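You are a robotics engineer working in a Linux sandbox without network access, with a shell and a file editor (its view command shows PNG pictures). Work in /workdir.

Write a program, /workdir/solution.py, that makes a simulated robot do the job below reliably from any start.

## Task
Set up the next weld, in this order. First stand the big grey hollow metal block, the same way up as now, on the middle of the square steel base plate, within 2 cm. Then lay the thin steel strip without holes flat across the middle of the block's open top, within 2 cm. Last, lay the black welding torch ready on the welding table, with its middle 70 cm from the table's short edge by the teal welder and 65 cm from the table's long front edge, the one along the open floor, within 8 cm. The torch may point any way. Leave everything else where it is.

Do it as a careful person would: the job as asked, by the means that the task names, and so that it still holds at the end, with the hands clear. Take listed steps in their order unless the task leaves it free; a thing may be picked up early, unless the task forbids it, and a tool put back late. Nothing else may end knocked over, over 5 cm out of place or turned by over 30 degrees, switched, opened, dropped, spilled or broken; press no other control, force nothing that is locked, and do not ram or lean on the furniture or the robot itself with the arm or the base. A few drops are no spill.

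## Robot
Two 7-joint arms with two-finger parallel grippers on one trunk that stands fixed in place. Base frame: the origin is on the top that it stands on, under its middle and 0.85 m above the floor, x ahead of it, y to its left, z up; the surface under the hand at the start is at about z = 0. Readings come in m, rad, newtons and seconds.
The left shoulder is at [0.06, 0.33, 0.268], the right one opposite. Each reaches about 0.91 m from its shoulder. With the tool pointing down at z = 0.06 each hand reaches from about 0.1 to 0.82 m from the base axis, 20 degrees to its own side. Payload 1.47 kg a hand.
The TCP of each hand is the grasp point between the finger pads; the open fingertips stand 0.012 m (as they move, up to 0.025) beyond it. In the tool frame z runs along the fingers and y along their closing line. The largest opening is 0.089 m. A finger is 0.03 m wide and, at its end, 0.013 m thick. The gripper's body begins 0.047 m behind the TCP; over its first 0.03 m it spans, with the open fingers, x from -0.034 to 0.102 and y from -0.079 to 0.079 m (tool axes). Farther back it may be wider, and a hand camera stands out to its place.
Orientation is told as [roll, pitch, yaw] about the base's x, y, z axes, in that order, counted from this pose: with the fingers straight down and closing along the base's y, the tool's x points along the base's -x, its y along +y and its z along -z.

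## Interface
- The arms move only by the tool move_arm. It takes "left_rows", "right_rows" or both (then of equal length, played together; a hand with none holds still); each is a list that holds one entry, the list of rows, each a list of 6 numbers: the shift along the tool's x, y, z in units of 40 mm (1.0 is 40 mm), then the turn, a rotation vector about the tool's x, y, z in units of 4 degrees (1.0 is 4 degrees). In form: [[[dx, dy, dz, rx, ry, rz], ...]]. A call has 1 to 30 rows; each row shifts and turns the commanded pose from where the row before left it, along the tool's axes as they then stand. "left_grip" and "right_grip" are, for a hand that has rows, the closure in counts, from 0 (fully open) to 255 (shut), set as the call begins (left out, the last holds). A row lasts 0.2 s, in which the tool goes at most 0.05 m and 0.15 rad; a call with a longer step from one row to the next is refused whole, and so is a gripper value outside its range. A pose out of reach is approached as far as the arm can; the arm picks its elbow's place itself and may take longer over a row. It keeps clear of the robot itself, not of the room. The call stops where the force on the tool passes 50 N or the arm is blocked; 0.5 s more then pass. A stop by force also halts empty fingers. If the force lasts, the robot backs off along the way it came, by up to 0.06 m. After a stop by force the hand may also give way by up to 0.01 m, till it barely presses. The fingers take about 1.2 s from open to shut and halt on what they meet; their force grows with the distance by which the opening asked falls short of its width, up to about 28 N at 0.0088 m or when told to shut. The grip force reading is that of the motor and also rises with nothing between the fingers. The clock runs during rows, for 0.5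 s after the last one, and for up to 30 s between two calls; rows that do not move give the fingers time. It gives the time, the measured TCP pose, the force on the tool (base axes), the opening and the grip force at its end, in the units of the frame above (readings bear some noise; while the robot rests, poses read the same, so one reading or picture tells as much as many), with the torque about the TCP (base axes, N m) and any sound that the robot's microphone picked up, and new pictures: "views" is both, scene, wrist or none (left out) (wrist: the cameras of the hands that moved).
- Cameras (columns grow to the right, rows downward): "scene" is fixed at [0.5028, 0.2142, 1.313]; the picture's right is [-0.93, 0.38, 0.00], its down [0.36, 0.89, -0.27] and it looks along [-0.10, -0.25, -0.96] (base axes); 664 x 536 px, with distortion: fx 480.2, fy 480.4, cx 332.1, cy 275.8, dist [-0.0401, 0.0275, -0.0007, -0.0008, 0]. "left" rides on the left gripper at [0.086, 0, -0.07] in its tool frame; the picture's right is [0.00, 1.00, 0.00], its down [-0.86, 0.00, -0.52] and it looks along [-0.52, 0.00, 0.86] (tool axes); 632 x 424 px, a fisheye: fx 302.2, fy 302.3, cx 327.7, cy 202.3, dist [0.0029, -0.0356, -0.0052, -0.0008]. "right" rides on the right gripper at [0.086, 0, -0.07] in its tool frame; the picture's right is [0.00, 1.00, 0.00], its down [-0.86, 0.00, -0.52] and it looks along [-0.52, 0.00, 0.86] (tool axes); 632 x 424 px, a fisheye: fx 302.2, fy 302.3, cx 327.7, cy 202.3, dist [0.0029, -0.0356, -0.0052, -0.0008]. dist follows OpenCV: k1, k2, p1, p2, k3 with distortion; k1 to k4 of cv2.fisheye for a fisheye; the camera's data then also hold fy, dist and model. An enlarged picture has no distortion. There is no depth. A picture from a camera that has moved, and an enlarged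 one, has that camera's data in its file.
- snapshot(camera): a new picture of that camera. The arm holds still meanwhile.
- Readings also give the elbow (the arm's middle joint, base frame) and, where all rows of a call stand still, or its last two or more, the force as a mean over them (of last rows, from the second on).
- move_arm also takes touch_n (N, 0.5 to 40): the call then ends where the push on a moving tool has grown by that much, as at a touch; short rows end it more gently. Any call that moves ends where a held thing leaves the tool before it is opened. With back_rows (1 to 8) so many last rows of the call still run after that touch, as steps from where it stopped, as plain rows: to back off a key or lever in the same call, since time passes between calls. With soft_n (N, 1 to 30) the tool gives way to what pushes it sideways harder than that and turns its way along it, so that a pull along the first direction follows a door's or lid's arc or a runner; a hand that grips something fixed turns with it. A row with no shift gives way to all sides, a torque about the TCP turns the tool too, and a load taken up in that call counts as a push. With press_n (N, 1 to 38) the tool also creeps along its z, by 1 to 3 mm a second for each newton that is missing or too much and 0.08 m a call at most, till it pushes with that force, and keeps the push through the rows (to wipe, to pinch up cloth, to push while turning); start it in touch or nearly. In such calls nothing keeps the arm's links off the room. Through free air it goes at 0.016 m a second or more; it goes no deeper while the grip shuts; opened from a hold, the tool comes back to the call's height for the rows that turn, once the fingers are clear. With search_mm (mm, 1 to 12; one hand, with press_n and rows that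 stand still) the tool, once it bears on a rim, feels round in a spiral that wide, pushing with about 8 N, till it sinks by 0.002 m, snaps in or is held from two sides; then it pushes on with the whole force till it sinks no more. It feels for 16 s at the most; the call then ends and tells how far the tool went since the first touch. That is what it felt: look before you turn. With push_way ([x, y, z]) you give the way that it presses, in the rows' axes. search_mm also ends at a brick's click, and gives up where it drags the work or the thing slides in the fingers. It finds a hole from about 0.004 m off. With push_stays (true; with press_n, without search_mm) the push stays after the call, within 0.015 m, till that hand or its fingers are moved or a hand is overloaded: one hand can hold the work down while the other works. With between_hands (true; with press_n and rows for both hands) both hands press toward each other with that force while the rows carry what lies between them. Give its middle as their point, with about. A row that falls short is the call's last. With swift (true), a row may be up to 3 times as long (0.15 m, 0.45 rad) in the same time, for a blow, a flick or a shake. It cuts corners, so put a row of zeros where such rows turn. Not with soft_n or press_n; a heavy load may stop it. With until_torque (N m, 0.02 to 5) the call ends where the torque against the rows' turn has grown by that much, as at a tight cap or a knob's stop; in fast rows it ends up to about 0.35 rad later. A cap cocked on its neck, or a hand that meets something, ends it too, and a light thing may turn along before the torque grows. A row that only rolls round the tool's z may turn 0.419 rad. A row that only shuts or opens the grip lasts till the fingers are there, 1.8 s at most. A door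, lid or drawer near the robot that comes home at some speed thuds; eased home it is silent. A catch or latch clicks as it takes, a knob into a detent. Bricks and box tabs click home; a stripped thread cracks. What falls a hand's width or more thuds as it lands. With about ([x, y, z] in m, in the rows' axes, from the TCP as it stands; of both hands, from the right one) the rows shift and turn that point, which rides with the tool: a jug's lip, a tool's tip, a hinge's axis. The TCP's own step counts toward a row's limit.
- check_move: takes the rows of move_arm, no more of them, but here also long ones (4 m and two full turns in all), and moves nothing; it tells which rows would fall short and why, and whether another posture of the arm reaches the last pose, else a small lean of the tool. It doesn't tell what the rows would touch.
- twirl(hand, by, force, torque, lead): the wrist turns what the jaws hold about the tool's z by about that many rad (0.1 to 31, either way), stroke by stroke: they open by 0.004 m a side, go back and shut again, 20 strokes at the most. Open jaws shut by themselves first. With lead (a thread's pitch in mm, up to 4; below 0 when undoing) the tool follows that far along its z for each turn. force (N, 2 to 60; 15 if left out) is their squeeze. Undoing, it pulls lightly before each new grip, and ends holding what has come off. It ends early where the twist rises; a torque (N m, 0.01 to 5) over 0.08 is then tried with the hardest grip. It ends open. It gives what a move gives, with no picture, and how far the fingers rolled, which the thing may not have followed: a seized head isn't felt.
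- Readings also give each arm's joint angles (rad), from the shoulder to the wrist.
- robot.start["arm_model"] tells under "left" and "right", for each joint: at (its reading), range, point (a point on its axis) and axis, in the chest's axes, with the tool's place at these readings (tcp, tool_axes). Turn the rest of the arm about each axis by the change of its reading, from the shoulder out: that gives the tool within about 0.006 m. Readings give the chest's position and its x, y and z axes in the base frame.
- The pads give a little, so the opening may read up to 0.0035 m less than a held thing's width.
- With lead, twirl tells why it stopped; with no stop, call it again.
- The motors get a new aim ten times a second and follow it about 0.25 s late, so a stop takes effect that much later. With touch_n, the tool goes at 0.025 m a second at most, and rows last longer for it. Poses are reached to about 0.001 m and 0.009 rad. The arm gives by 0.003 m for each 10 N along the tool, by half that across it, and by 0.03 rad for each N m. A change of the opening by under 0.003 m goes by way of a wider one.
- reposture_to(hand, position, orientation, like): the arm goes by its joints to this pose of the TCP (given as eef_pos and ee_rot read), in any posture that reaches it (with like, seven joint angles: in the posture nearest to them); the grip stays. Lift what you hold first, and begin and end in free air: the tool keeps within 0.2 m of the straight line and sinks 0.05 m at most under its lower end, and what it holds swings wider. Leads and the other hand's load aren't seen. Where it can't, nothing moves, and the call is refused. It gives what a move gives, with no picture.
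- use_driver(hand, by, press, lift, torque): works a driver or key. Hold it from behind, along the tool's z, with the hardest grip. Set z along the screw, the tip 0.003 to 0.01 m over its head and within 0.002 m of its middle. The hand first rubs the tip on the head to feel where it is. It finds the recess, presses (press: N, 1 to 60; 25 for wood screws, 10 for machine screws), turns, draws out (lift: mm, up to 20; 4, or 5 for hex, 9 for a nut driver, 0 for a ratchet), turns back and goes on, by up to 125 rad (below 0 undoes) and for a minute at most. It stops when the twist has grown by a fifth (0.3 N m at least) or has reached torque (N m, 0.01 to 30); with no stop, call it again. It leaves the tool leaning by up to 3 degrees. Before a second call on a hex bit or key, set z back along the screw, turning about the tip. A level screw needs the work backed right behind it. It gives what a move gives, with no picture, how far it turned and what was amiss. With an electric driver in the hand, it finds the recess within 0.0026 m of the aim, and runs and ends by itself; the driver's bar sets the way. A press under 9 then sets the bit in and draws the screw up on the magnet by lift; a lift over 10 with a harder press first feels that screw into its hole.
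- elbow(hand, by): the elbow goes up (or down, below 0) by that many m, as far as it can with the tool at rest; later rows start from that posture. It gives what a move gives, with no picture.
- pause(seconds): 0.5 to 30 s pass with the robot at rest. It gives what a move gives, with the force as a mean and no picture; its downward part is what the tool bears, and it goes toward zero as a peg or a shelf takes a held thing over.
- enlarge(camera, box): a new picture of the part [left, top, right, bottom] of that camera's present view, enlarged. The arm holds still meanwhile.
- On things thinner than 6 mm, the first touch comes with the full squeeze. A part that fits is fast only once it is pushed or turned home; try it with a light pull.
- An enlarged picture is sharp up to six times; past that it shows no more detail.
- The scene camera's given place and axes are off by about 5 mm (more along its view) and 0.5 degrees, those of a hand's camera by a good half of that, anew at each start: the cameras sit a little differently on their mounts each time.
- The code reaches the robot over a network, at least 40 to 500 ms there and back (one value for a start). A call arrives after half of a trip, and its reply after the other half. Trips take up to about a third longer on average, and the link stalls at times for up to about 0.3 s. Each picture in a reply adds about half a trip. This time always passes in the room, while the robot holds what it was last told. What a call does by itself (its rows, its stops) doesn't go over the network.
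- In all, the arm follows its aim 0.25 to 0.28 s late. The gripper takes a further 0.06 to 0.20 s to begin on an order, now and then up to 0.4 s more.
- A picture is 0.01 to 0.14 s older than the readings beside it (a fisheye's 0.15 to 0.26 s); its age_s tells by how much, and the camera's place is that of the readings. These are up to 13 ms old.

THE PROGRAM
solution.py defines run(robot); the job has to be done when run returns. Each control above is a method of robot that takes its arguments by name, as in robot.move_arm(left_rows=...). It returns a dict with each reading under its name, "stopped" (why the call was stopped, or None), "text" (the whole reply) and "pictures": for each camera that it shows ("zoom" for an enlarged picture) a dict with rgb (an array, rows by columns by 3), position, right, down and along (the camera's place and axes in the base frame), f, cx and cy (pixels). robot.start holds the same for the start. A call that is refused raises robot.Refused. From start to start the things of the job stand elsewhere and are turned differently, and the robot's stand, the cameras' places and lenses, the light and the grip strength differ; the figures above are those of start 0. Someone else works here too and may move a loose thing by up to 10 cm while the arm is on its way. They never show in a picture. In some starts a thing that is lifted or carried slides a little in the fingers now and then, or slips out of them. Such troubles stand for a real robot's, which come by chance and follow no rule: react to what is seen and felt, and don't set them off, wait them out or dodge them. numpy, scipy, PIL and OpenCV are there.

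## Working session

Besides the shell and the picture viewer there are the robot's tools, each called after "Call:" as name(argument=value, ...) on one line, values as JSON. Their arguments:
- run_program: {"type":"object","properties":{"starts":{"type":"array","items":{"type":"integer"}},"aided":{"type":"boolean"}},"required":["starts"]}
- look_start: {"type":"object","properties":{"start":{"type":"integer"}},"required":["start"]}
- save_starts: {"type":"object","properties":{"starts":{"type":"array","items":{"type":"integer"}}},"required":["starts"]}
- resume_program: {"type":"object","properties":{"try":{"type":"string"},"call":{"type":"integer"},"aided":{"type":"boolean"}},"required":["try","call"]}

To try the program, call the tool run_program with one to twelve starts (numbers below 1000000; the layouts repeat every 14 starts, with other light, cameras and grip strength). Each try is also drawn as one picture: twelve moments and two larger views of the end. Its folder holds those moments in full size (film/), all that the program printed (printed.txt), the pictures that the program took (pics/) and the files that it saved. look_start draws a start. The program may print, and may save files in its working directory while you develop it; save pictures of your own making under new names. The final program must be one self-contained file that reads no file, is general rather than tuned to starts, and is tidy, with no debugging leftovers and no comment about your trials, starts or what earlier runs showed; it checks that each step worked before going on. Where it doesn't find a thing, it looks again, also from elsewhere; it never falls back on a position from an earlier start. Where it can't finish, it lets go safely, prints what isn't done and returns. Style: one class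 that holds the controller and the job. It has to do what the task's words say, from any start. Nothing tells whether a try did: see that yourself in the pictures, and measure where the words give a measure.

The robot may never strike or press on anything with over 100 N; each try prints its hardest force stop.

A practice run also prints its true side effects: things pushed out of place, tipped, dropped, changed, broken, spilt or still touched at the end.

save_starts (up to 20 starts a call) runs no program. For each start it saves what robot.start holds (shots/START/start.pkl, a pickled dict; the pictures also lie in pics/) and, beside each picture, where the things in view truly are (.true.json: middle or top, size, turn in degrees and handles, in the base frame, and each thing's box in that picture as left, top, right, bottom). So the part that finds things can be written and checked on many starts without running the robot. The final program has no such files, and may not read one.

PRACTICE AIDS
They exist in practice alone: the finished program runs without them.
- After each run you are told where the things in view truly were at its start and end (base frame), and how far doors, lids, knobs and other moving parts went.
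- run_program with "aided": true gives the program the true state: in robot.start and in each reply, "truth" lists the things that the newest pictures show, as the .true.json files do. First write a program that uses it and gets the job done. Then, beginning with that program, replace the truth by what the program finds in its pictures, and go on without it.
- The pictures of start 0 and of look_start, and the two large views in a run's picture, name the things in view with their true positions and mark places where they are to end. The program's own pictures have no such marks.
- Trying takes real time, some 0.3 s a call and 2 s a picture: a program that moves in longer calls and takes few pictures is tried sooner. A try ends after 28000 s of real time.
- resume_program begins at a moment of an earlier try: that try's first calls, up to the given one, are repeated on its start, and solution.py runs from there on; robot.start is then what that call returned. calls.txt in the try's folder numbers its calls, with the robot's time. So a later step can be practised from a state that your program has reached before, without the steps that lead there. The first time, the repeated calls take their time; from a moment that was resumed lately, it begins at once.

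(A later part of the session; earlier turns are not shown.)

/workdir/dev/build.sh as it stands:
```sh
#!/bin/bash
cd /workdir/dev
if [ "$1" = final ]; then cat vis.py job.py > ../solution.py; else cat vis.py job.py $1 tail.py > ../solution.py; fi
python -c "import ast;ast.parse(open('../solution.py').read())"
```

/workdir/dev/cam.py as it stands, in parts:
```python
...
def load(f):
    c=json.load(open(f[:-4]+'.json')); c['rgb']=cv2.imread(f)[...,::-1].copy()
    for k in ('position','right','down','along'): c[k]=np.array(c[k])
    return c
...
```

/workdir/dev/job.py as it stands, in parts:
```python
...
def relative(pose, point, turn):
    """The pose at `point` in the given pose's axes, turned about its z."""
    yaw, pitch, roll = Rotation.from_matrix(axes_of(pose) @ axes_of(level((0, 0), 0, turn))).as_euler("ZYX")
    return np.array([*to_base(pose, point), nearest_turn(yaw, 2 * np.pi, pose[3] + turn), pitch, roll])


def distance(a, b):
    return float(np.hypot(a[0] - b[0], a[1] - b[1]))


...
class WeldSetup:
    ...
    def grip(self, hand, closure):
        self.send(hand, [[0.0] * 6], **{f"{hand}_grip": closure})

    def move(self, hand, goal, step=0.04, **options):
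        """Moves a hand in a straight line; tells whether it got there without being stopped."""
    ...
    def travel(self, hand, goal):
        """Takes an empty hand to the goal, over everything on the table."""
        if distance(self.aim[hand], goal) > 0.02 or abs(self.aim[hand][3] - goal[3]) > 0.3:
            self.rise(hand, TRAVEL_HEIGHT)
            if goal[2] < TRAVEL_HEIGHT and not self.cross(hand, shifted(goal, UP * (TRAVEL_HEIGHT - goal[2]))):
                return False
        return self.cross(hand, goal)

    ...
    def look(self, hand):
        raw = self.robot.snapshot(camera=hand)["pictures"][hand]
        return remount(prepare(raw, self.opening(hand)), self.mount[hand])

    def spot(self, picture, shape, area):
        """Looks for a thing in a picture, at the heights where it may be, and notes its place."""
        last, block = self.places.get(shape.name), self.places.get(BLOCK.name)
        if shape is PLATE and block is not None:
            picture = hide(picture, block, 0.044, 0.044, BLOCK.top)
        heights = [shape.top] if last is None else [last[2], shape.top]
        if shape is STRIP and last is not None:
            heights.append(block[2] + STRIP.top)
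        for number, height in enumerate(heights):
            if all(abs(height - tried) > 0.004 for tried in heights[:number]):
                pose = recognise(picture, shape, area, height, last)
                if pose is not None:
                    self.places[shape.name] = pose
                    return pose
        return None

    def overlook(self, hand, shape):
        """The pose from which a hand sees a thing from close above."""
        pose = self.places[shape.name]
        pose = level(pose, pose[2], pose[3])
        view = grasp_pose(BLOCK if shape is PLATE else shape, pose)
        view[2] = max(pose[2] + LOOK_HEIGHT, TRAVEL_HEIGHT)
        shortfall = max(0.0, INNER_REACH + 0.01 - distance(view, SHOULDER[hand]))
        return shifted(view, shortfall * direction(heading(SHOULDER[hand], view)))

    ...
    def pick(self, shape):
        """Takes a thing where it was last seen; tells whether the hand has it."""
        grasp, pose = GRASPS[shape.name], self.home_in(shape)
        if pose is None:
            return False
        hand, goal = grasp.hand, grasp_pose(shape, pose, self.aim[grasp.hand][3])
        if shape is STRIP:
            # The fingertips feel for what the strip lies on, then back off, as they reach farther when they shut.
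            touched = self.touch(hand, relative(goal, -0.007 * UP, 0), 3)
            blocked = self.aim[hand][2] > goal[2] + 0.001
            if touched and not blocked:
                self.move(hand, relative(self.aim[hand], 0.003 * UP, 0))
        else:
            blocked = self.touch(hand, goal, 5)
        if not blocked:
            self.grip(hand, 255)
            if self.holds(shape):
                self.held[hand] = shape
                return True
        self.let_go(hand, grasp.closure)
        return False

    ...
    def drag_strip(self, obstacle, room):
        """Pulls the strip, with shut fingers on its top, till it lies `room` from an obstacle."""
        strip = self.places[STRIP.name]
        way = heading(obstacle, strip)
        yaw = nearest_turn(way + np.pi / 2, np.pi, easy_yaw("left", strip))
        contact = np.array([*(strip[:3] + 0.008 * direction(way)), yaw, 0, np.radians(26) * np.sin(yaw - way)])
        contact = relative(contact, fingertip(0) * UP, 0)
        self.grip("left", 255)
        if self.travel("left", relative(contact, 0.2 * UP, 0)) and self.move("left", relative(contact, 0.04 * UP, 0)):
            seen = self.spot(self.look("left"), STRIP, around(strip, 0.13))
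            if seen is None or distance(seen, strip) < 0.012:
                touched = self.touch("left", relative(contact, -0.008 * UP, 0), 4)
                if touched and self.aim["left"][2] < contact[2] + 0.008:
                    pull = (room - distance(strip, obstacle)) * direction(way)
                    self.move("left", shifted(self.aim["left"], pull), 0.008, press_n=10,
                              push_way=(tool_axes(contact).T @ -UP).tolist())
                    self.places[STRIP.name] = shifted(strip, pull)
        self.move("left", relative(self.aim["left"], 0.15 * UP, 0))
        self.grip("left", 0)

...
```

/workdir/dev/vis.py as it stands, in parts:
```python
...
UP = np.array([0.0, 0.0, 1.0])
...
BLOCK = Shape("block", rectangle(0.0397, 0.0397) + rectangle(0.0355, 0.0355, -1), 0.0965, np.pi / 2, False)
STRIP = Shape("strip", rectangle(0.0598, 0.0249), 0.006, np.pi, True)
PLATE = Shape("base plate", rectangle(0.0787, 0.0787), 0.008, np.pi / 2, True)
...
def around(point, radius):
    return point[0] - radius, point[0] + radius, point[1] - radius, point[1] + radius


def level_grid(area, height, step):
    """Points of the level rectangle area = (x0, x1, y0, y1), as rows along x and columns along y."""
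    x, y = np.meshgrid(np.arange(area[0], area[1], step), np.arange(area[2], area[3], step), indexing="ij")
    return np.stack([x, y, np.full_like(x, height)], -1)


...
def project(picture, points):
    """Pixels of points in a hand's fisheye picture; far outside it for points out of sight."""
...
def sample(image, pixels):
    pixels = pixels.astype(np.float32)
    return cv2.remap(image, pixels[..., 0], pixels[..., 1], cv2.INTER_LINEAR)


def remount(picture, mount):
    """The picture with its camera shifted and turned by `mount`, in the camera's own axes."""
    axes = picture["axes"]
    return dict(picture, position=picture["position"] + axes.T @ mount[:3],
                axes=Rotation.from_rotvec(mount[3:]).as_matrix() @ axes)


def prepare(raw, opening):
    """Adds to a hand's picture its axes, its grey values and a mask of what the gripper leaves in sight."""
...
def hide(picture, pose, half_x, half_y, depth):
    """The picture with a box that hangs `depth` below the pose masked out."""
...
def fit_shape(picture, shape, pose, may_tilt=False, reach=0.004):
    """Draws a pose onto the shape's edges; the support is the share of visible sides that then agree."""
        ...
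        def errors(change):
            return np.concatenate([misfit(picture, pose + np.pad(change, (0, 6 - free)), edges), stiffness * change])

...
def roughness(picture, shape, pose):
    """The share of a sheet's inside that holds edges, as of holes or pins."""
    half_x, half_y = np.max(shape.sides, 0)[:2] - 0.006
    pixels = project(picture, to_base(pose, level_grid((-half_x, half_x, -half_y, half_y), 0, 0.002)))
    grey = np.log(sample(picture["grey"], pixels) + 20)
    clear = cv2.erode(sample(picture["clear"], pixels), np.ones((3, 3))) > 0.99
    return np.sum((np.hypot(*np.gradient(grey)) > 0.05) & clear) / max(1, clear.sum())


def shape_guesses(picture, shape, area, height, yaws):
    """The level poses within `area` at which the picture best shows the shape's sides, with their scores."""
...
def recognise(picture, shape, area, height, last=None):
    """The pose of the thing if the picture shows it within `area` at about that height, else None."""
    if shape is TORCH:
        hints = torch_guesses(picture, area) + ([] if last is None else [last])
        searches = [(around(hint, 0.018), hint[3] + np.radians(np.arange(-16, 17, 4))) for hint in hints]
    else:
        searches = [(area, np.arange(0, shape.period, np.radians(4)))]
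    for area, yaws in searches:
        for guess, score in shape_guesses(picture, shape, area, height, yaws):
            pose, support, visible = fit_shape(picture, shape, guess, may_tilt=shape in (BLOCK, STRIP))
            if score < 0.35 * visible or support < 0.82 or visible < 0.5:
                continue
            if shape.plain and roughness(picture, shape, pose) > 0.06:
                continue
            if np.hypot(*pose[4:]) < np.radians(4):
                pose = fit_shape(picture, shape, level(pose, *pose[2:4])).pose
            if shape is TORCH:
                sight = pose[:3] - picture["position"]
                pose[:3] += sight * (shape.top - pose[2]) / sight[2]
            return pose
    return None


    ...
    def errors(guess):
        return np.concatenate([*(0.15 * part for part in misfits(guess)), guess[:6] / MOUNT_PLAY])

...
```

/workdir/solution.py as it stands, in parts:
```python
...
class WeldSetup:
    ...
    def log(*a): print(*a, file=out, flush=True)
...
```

```bash
cd /workdir; ls runs/011_start10/pics | head -80; ls runs/011_start7/pics | wc -l; grep -n "spot\|TRUTH" runs/011_start7/log.txt | cut -c1-200 | head -90
```

```text
000_left.json
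000_left.png
000_right.json
000_right.png
000_scene.json
000_scene.png
005_left.json
005_left.png
008_left.json
008_left.png
010_left.json
010_left.png
013_left.json
013_left.png
017_left.json
017_left.png
019_left.json
019_left.png
021_left.json
021_left.png
024_left.json
024_left.png
029_left.json
029_left.png
041_left.json
041_left.png
043_left.json
043_left.png
046_left.json
046_left.png
049_left.json
049_left.png
054_left.json
054_left.png
063_left.json
063_left.png
065_left.json
065_left.png
069_left.json
069_left.png
082_left.json
082_left.png
085_left.json
085_left.png
088_left.json
088_left.png
090_left.json
090_left.png
093_left.json
093_left.png
095_left.json
095_left.png
098_left.json
098_left.png
101_left.json
101_left.png
103_left.json
103_left.png
106_left.json
106_left.png
108_left.json
108_left.png
112_right.json
112_right.png
114_right.json
114_right.png
116_right.json
116_right.png
119_right.json
119_right.png
121_right.json
121_right.png
123_right.json
123_right.png
127_right.json
127_right.png
129_right.json
129_right.png
132_right.json
132_right.png
60
1:      TRUTH hollow metal block [0.42, 0.13, 0.048] -90.0 0
2:      TRUTH steel test strip [0.323, 0.451, 0.003] -90.0 0
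3:      TRUTH welding torch [0.549, -0.233, 0.027] -30.0 90
4:      TRUTH steel base plate [0.594, 0.392, 0.004] -90.0 0
10:   spot block [ 0.4246  0.1285  0.0976 89.8     0.      0.    ] err [ 4.6 -1.5] 2.3s
13:   spot block [0.4242 0.1286 0.0968 0.     0.     0.    ] err [ 4.2 -1.4] 0.5s
16:   spot block [0.4245 0.1286 0.0967 0.1    0.     0.    ] err [ 4.5 -1.4] 0.2s
19:   spot block [ 0.4224  0.1341  0.0963 89.8     0.      0.    ] err [2.4 4.1] 0.2s
23:   spot block [ 0.424   0.1282  0.0964 90.      0.      0.    ] err [ 4.  -1.8] 0.2s
29:   spot block [ 0.4207  0.1303  0.0968 -0.1     0.      0.    ] err [0.7 0.3] 0.6s
33:   spot base plate None 2.9s
36:   spot base plate [ 0.5942  0.3934  0.0075 -0.2     0.      0.    ] err [0.2 1.4] 2.4s
39:   spot base plate [0.5947 0.3931 0.0084 0.1    0.     0.    ] err [0.7 1.1] 0.7s
45:   spot block [ 0.4204  0.1303  0.0964 89.9     0.      0.    ] err [0.4 0.3] 0.2s
48:      TRUTH hollow metal block [0.418, 0.131, 0.048] -90.0 0
50:      TRUTH hollow metal block [0.418, 0.13, 0.078] -90.0 0
52:      TRUTH hollow metal block [0.597, 0.393, 0.076] -90.0 0
55:      TRUTH hollow metal block [0.595, 0.391, 0.056] -90.0 0
58:      TRUTH hollow metal block [0.596, 0.391, 0.056] -90.0 0
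63:   spot block [0.5964 0.3912 0.1052 0.3    0.     0.    ] err [0.4 0.2] 0.8s
67:   spot base plate [ 0.5947  0.3933  0.0097 -0.      0.      0.    ] err [0.7 1.3] 0.6s
71:   spot strip [ 0.3263  0.4387  0.0158 89.7     0.      0.    ] err [  3.3 -12.3] 2.7s
74:   spot strip [ 0.3241  0.4514  0.007  89.9     0.      0.    ] err [1.1 0.4] 0.7s
79:   spot strip [ 0.3234  0.4506  0.006  89.9     0.      0.    ] err [ 0.4 -0.4] 0.3s
83:      TRUTH steel test strip [0.324, 0.451, 0.003] -90.0 0
85:      TRUTH steel test strip [0.324, 0.449, 0.133] -90.0 0
87:      TRUTH steel test strip [0.597, 0.392, 0.13] -90.0 1
90:      TRUTH steel test strip [0.596, 0.391, 0.108] -89.0 0
97:   spot strip None 2.0s
100:   spot strip None 7.1s
103:   spot strip [ 0.5934  0.3918  0.1118 89.3     0.      0.    ] err [-2.6  0.8] 3.7s
106:   spot strip None 1.4s
109:   spot strip None 6.4s
112:   spot strip [ 0.5963  0.3875  0.1127 90.8     0.      0.    ] err [ 0.3 -3.5] 3.4s
115:   spot strip None 1.4s
118:   spot strip None 7.2s
121:   spot strip [ 0.5973  0.3919  0.1104 89.7     0.      0.    ] err [1.3 0.9] 3.8s
124:   spot strip None 1.7s
127:   spot strip None 6.3s
130:   spot strip None 5.9s
```

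```bash
cd /workdir/dev; cat > t5.py <<'EOF'
import sys; sys.path.insert(0,'/workdir/dev')
import cam, numpy as np, cv2, glob
from vis import *
np.set_printoptions(precision=4, suppress=True, linewidth=200)
def ortho(p,c,z,r=0.09,res=0.0006):
    g=level_grid(around(c,r),z,res); return sample(p['rgb'],project(p,g))
ims=[]
for run,c,mount,files in (('011_start10',(0.543,0.343),[1.4558,1.1614,4.1939,.5315,-.1677,.121],['082','090','095','103','108','088']),('011_start7',(0.596,0.391),None,None)):
    if files is None:
        import re
        m=[l for l in open(f'../runs/{run}/log.txt') if l.startswith('   mount')][0]
        mount=list(map(float,re.findall(r'-?\d+\.?\d*',m)))
        al=sorted(glob.glob(f'../runs/{run}/pics/*_left.png'))[1:]
        files=[al[i].split('/')[-1][:3] for i in (15,18,21,24,17,20)]
    for f in files:
        p=remount(prepare(cam.load(f'../runs/{run}/pics/{f}_left.png'),0.0677),np.array(mount)/1000)
        gs=shape_guesses(p,STRIP,around(c,0.05),0.1105,np.arange(0,np.pi,np.radians(4)))
        print(run,f)
        for g,s in gs[:2]:
            ft=fit_shape(p,STRIP,g,True); print('   ',g[:4],round(float(s),2),ft.pose,round(ft.support,2),round(ft.visible,2),round(roughness(p,STRIP,ft.pose),3))
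        ims.append(ortho(p,c,0.1105))
M=np.vstack([np.hstack(ims[i:i+6]) for i in (0,6)])
cv2.imwrite('../v/onblock.png',M[...,::-1])
EOF
python t5.py
```

```text
011_start10 082
    [0.5403 0.3423 0.1105 1.5359] 0.33 [ 0.542   0.3429  0.1074  1.5495 -0.0337 -0.0264] 1.0 1.0 0.0
    [0.5403 0.3223 0.1105 1.6057] 0.21 [ 0.5415  0.3217  0.1122  1.5617  0.0614 -0.1491] 0.65 1.0 0.026
011_start10 090
    [0.5403 0.3423 0.1105 1.5359] 0.34 [ 0.5418  0.3427  0.1084  1.5474 -0.0306 -0.007 ] 0.97 1.0 0.0
    [0.5403 0.3223 0.1105 1.6057] 0.2 [ 0.5415  0.3221  0.1115  1.5563  0.0587 -0.0916] 0.67 1.0 0.037
011_start10 095
    [0.5403 0.3423 0.1105 1.5359] 0.34 [ 0.5419  0.3427  0.1086  1.5487 -0.0204 -0.009 ] 0.95 1.0 0.0
    [0.5403 0.3223 0.1105 1.6057] 0.2 [ 0.5415  0.3224  0.112   1.5698 -0.0419 -0.0012] 0.63 1.0 0.034
011_start10 103
    [0.5403 0.3423 0.1105 1.5359] 0.33 [ 0.5418  0.3431  0.1076  1.5492 -0.0277 -0.0256] 0.97 1.0 0.0
    [0.5403 0.3223 0.1105 1.6057] 0.2 [ 0.5414  0.3217  0.1079  1.5759 -0.1515 -0.0437] 0.6 1.0 0.042
011_start10 108
    [0.5403 0.3423 0.1105 1.5359] 0.34 [ 0.5417  0.3428  0.1084  1.5511 -0.0235 -0.0397] 0.97 1.0 0.0
    [0.5403 0.3223 0.1105 1.6057] 0.2 [ 0.541   0.3224  0.1127  1.5577  0.0503 -0.1751] 0.68 1.0 0.049
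011_start10 088
    [0.5423 0.3443 0.1105 1.5359] 0.43 [ 0.5419  0.3433  0.1085  1.5522 -0.0089 -0.0032] 0.98 1.0 0.0
    [0.5383 0.3063 0.1105 1.4661] 0.09 [ 0.5422  0.3047  0.1144  1.5513 -0.014  -0.1092] 0.63 1.0 0.184
011_start7 069
    [0.5953 0.3903 0.1105 1.6057] 0.35 [ 0.5971  0.3914  0.1096  1.5803 -0.0073 -0.0409] 1.0 1.0 0.0
    [0.5953 0.3723 0.1105 1.6755] 0.21 [0.5978 0.3721 0.1114 1.5818 0.0367 0.1247] 0.68 1.0 0.036
011_start7 077
    [0.5953 0.3903 0.1105 1.6057] 0.33 [ 0.5968  0.3908  0.1103  1.5775 -0.0058 -0.0218] 0.95 1.0 0.0
    [0.5953 0.3723 0.1105 1.6755] 0.21 [0.5971 0.3717 0.1105 1.5792 0.0106 0.0176] 0.68 1.0 0.045
011_start7 086
    [0.5953 0.3903 0.1105 1.6057] 0.34 [ 0.5969  0.3909  0.1097  1.5862 -0.0302 -0.0216] 0.93 1.0 0.0
    [0.5953 0.3723 0.1105 1.6755] 0.21 [0.5974 0.3707 0.1111 1.5826 0.0541 0.074 ] 0.65 1.0 0.036
011_start7 093
    [0.5953 0.3903 0.1105 1.6057] 0.34 [ 0.5971  0.3918  0.1085  1.5827 -0.0281 -0.039 ] 0.98 1.0 0.0
    [0.5973 0.3723 0.1105 1.6755] 0.19 [0.5978 0.3723 0.1114 1.5846 0.0204 0.1438] 0.7 1.0 0.038
011_start7 075
    [0.5933 0.3943 0.1105 1.5359] 0.49 [ 0.5926  0.3912  0.1128  1.5523  0.0236 -0.0668] 0.98 1.0 0.0
    [0.5953 0.3623 0.1105 1.6057] 0.12 [ 0.5909  0.3598  0.1152  1.5586  0.0162 -0.049 ] 0.55 1.0 0.152
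011_start7 083
    [0.5953 0.3903 0.1105 1.6057] 0.37 [ 0.5964  0.3883  0.1119  1.5856 -0.0036  0.0123] 0.93 1.0 0.0
    [0.5913 0.3503 0.1105 0.    ] 0.1 [ 0.5914  0.3585  0.1023 -0.0084 -0.0182 -0.0916] 0.77 1.0 0.27Traceback (most recent call last):
  File "/workdir/dev/t5.py", line 22, in <module>
    M=np.vstack([np.hstack(ims[i:i+6]) for i in (0,6)])
    return _nx.concatenate(arrs, 0, dtype=dtype, casting=casting)
           ~~~~~~~~~~~~~~~^^^^^^^^^^^^^^^^^^^^^^^^^^^^^^^^^^^^^^^
ValueError: all the input array dimensions except for the concatenation axis must match exactly, but along dimension 1, the array at index 0 has size 1806 and the array at index 1 has size 1800
```

View /workdir/v/onblock.png

```text
The path /workdir/v/onblock.png does not exist. Please provide a valid path.
```

```bash
cd /workdir/dev; cat > t5.py <<'EOF'
import sys; sys.path.insert(0,'/workdir/dev')
import cam, numpy as np, cv2, glob
from vis import *
np.set_printoptions(precision=4, suppress=True, linewidth=200)
mount=np.array([1.4558,1.1614,4.1939,.5315,-.1677,.121])/1000
for f,op,area,z in (('054',0.0,around((0.1974,0.332),0.13),0.0038),('085',0.0677,(0.05, 0.8, -0.25, 0.7),0.1103)):
    p=remount(prepare(cam.load(f'../runs/011_start10/pics/{f}_left.png'),op),mount)
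    for g,s in shape_guesses(p,STRIP,area,z,np.arange(0,np.pi,np.radians(4))):
        ft=fit_shape(p,STRIP,g,True); print('   ',g[:4],round(float(s),2),ft.pose,round(ft.support,2),round(ft.visible,2),round(roughness(p,STRIP,ft.pose),3))
    im=p['rgb'][...,::-1].copy(); im[p['clear']<1]//=2
    cv2.imwrite(f'../v/a{f}.png',im)
cv2.imwrite('../v/a.png',np.hstack([cv2.imread('../v/a054.png'),cv2.imread('../v/a085.png')]))
EOF
python t5.py
```

```text
    [0.2507 0.3133 0.0038 1.4661] 0.23 [ 0.2509  0.3121  0.0051  1.4833 -0.0016  0.0149] 0.95 0.73 0.088
    [0.2187 0.3533 0.0038 3.002 ] 0.2 [0.2183 0.3443 0.0119 3.0854 0.1509 0.3534] 0.53 0.75 0.006
    [0.2547 0.3613 0.0038 1.4661] 0.12 [0.2574 0.3553 0.0082 1.4823 0.0221 0.43  ] 0.61 0.52 0.052
    [0.5013 0.2133 0.1103 0.    ] 0.34 [ 0.4982  0.2104  0.1155  0.0104  0.0047 -0.0055] 0.9 0.7 0.019
    [0.4633 0.2473 0.1103 1.6057] 0.32 [0.4639 0.2464 0.1116 1.5632 0.0374 0.0177] 1.0 0.63 0.0
    [0.4793 0.2493 0.1103 1.6057] 0.21 [ 0.4794  0.2488  0.1107  1.5688 -0.0108  0.0005] 0.53 0.53 0.0
```

View /workdir/v/a.png

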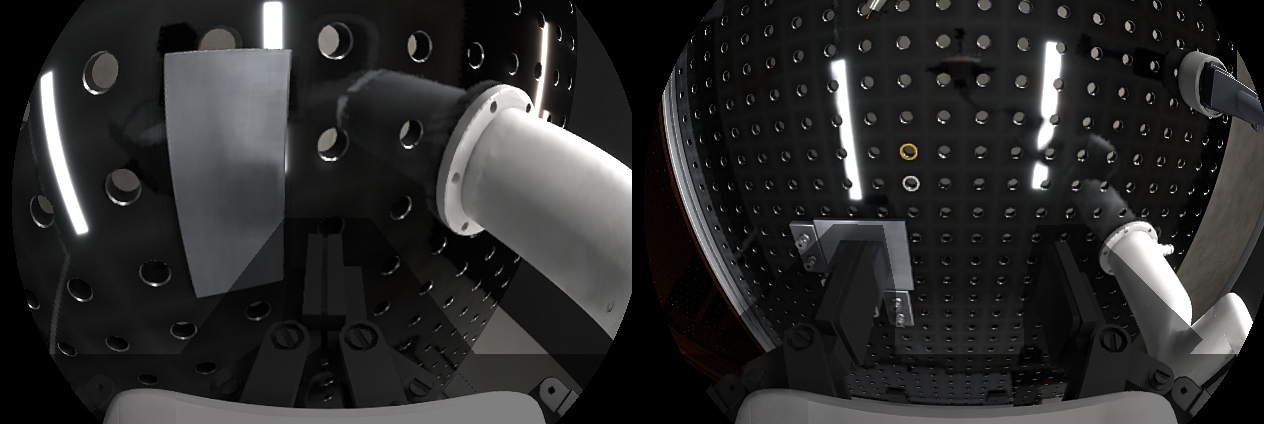

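```bash
cd /workdir/dev; python - <<'EOF'
import re
v=open('vis.py').read()
v=v.replace("""            if score < 0.35 * visible or support < 0.82 or visible < 0.5:
                continue""","""            if visible < 0.5 or support < 0.82 or support + score / visible < 1.17:
                continue""")
v=v.replace("(np.hypot(*np.gradient(grey)) > 0.05) & clear","(np.hypot(*np.gradient(grey)) > 0.08) & clear")
open('vis.py','w').write(v)
j=open('job.py').read()
old=j[j.index("        last, block = self.places.get(shape.name), self.places.get(BLOCK.name)"):j.index("    def overlook")]
new='''        last, block, strip = (self.places.get(thing.name) for thing in (shape, BLOCK, STRIP))
        searches = [(area, shape.top)]
        if last is not None and last[2] > shape.top + 0.004:
            searches.insert(0, (around(last, 0.05), last[2]))
        if shape is STRIP and last is not None:
            searches.append((around(block, 0.05), block[2] + STRIP.top))
        if shape is PLATE and block is not None:
            picture = hide(picture, block, 0.044, 0.044, BLOCK.top)
        if shape is BLOCK and strip is not None:
            picture = hide(picture, strip, 0.063, 0.028, STRIP.top)
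        for area, height in searches:
            pose = recognise(picture, shape, area, height, last)
            if pose is not None:
                self.places[shape.name] = pose
                return pose
        return None

'''
j=j.replace(old,new)
j=j.replace("""            if seen is None or distance(seen, strip) < 0.012:""","""            if seen is not None and distance(seen, strip) < 0.012:""")
j=j.replace("""            if touched and not blocked:
                self.move(hand, relative(self.aim[hand], 0.003 * UP, 0))""","""            if not blocked:
                self.move(hand, relative(self.aim[hand], 0.003 * UP, 0) if touched else goal)""")
j=j.replace("""        self.grip("left", 255)
        if self.travel("left", relative(contact, 0.2 * UP, 0)) and self.move("left", relative(contact, 0.04 * UP, 0)):
            seen = self.spot(self.look("left"), STRIP, around(strip, 0.13))
            if seen is not None and distance(seen, strip) < 0.012:
""","""        if self.travel("left", relative(contact, 0.2 * UP, 0)) and self.move("left", relative(contact, 0.04 * UP, 0)):
            seen = self.spot(self.look("left"), STRIP, around(strip, 0.13))
            if seen is not None and distance(seen, strip) < 0.012:
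                self.grip("left", 255)
""")
open('job.py','w').write(j)
EOF
./build.sh; cat > summ.py <<'EOF'
"""Summarises dev runs: disturbances, failed looks, repeats, final errors."""
import sys,re,glob,numpy as np
for d in sys.argv[1:]:
    L=open(d+'/log.txt').read().split('\n'); T={}; T0={}
    nn=sum('spot#' in l and ' None' in l for l in L); picks=[l.split()[2] for l in L if l.startswith('>> pick')]
    for l in L:
        m=re.match(r'\s+TRUTH (.*?) \[(.*?)\] (\S+) (\S+)',l)
        if m: T[m[1]]=np.array(eval(m[2])+(float(m[3]),float(m[4]))); T0.setdefault(m[1],T[m[1]])
    b,s,t,p=(T.get(k) for k in ('hollow metal block','steel test strip','welding torch','steel base plate'))
    goal=T0['hollow metal block'][:2]+(0.15,-0.10)
    last=[l for l in L if re.match(r'\d+ t=',l)][-1].split()
    f=lambda a,b:round(float(np.hypot(*(a[:2]-b[:2]))*1000))
    print(d.split('/')[-1],last[0],last[1],'blk',f(b,p),b[2],b[4],'strip',f(s,b),s[2],s[4],'torch',f(t,goal),t[4],'plate moved',f(p,T0['steel base plate']),'None',nn,'picks',''.join(x[0] for x in picks),'drags',sum(l.startswith('>> drag') for l in L),open(d+'/printed.txt').read().count('Done:'))
EOF
```

```text
(no output)
```

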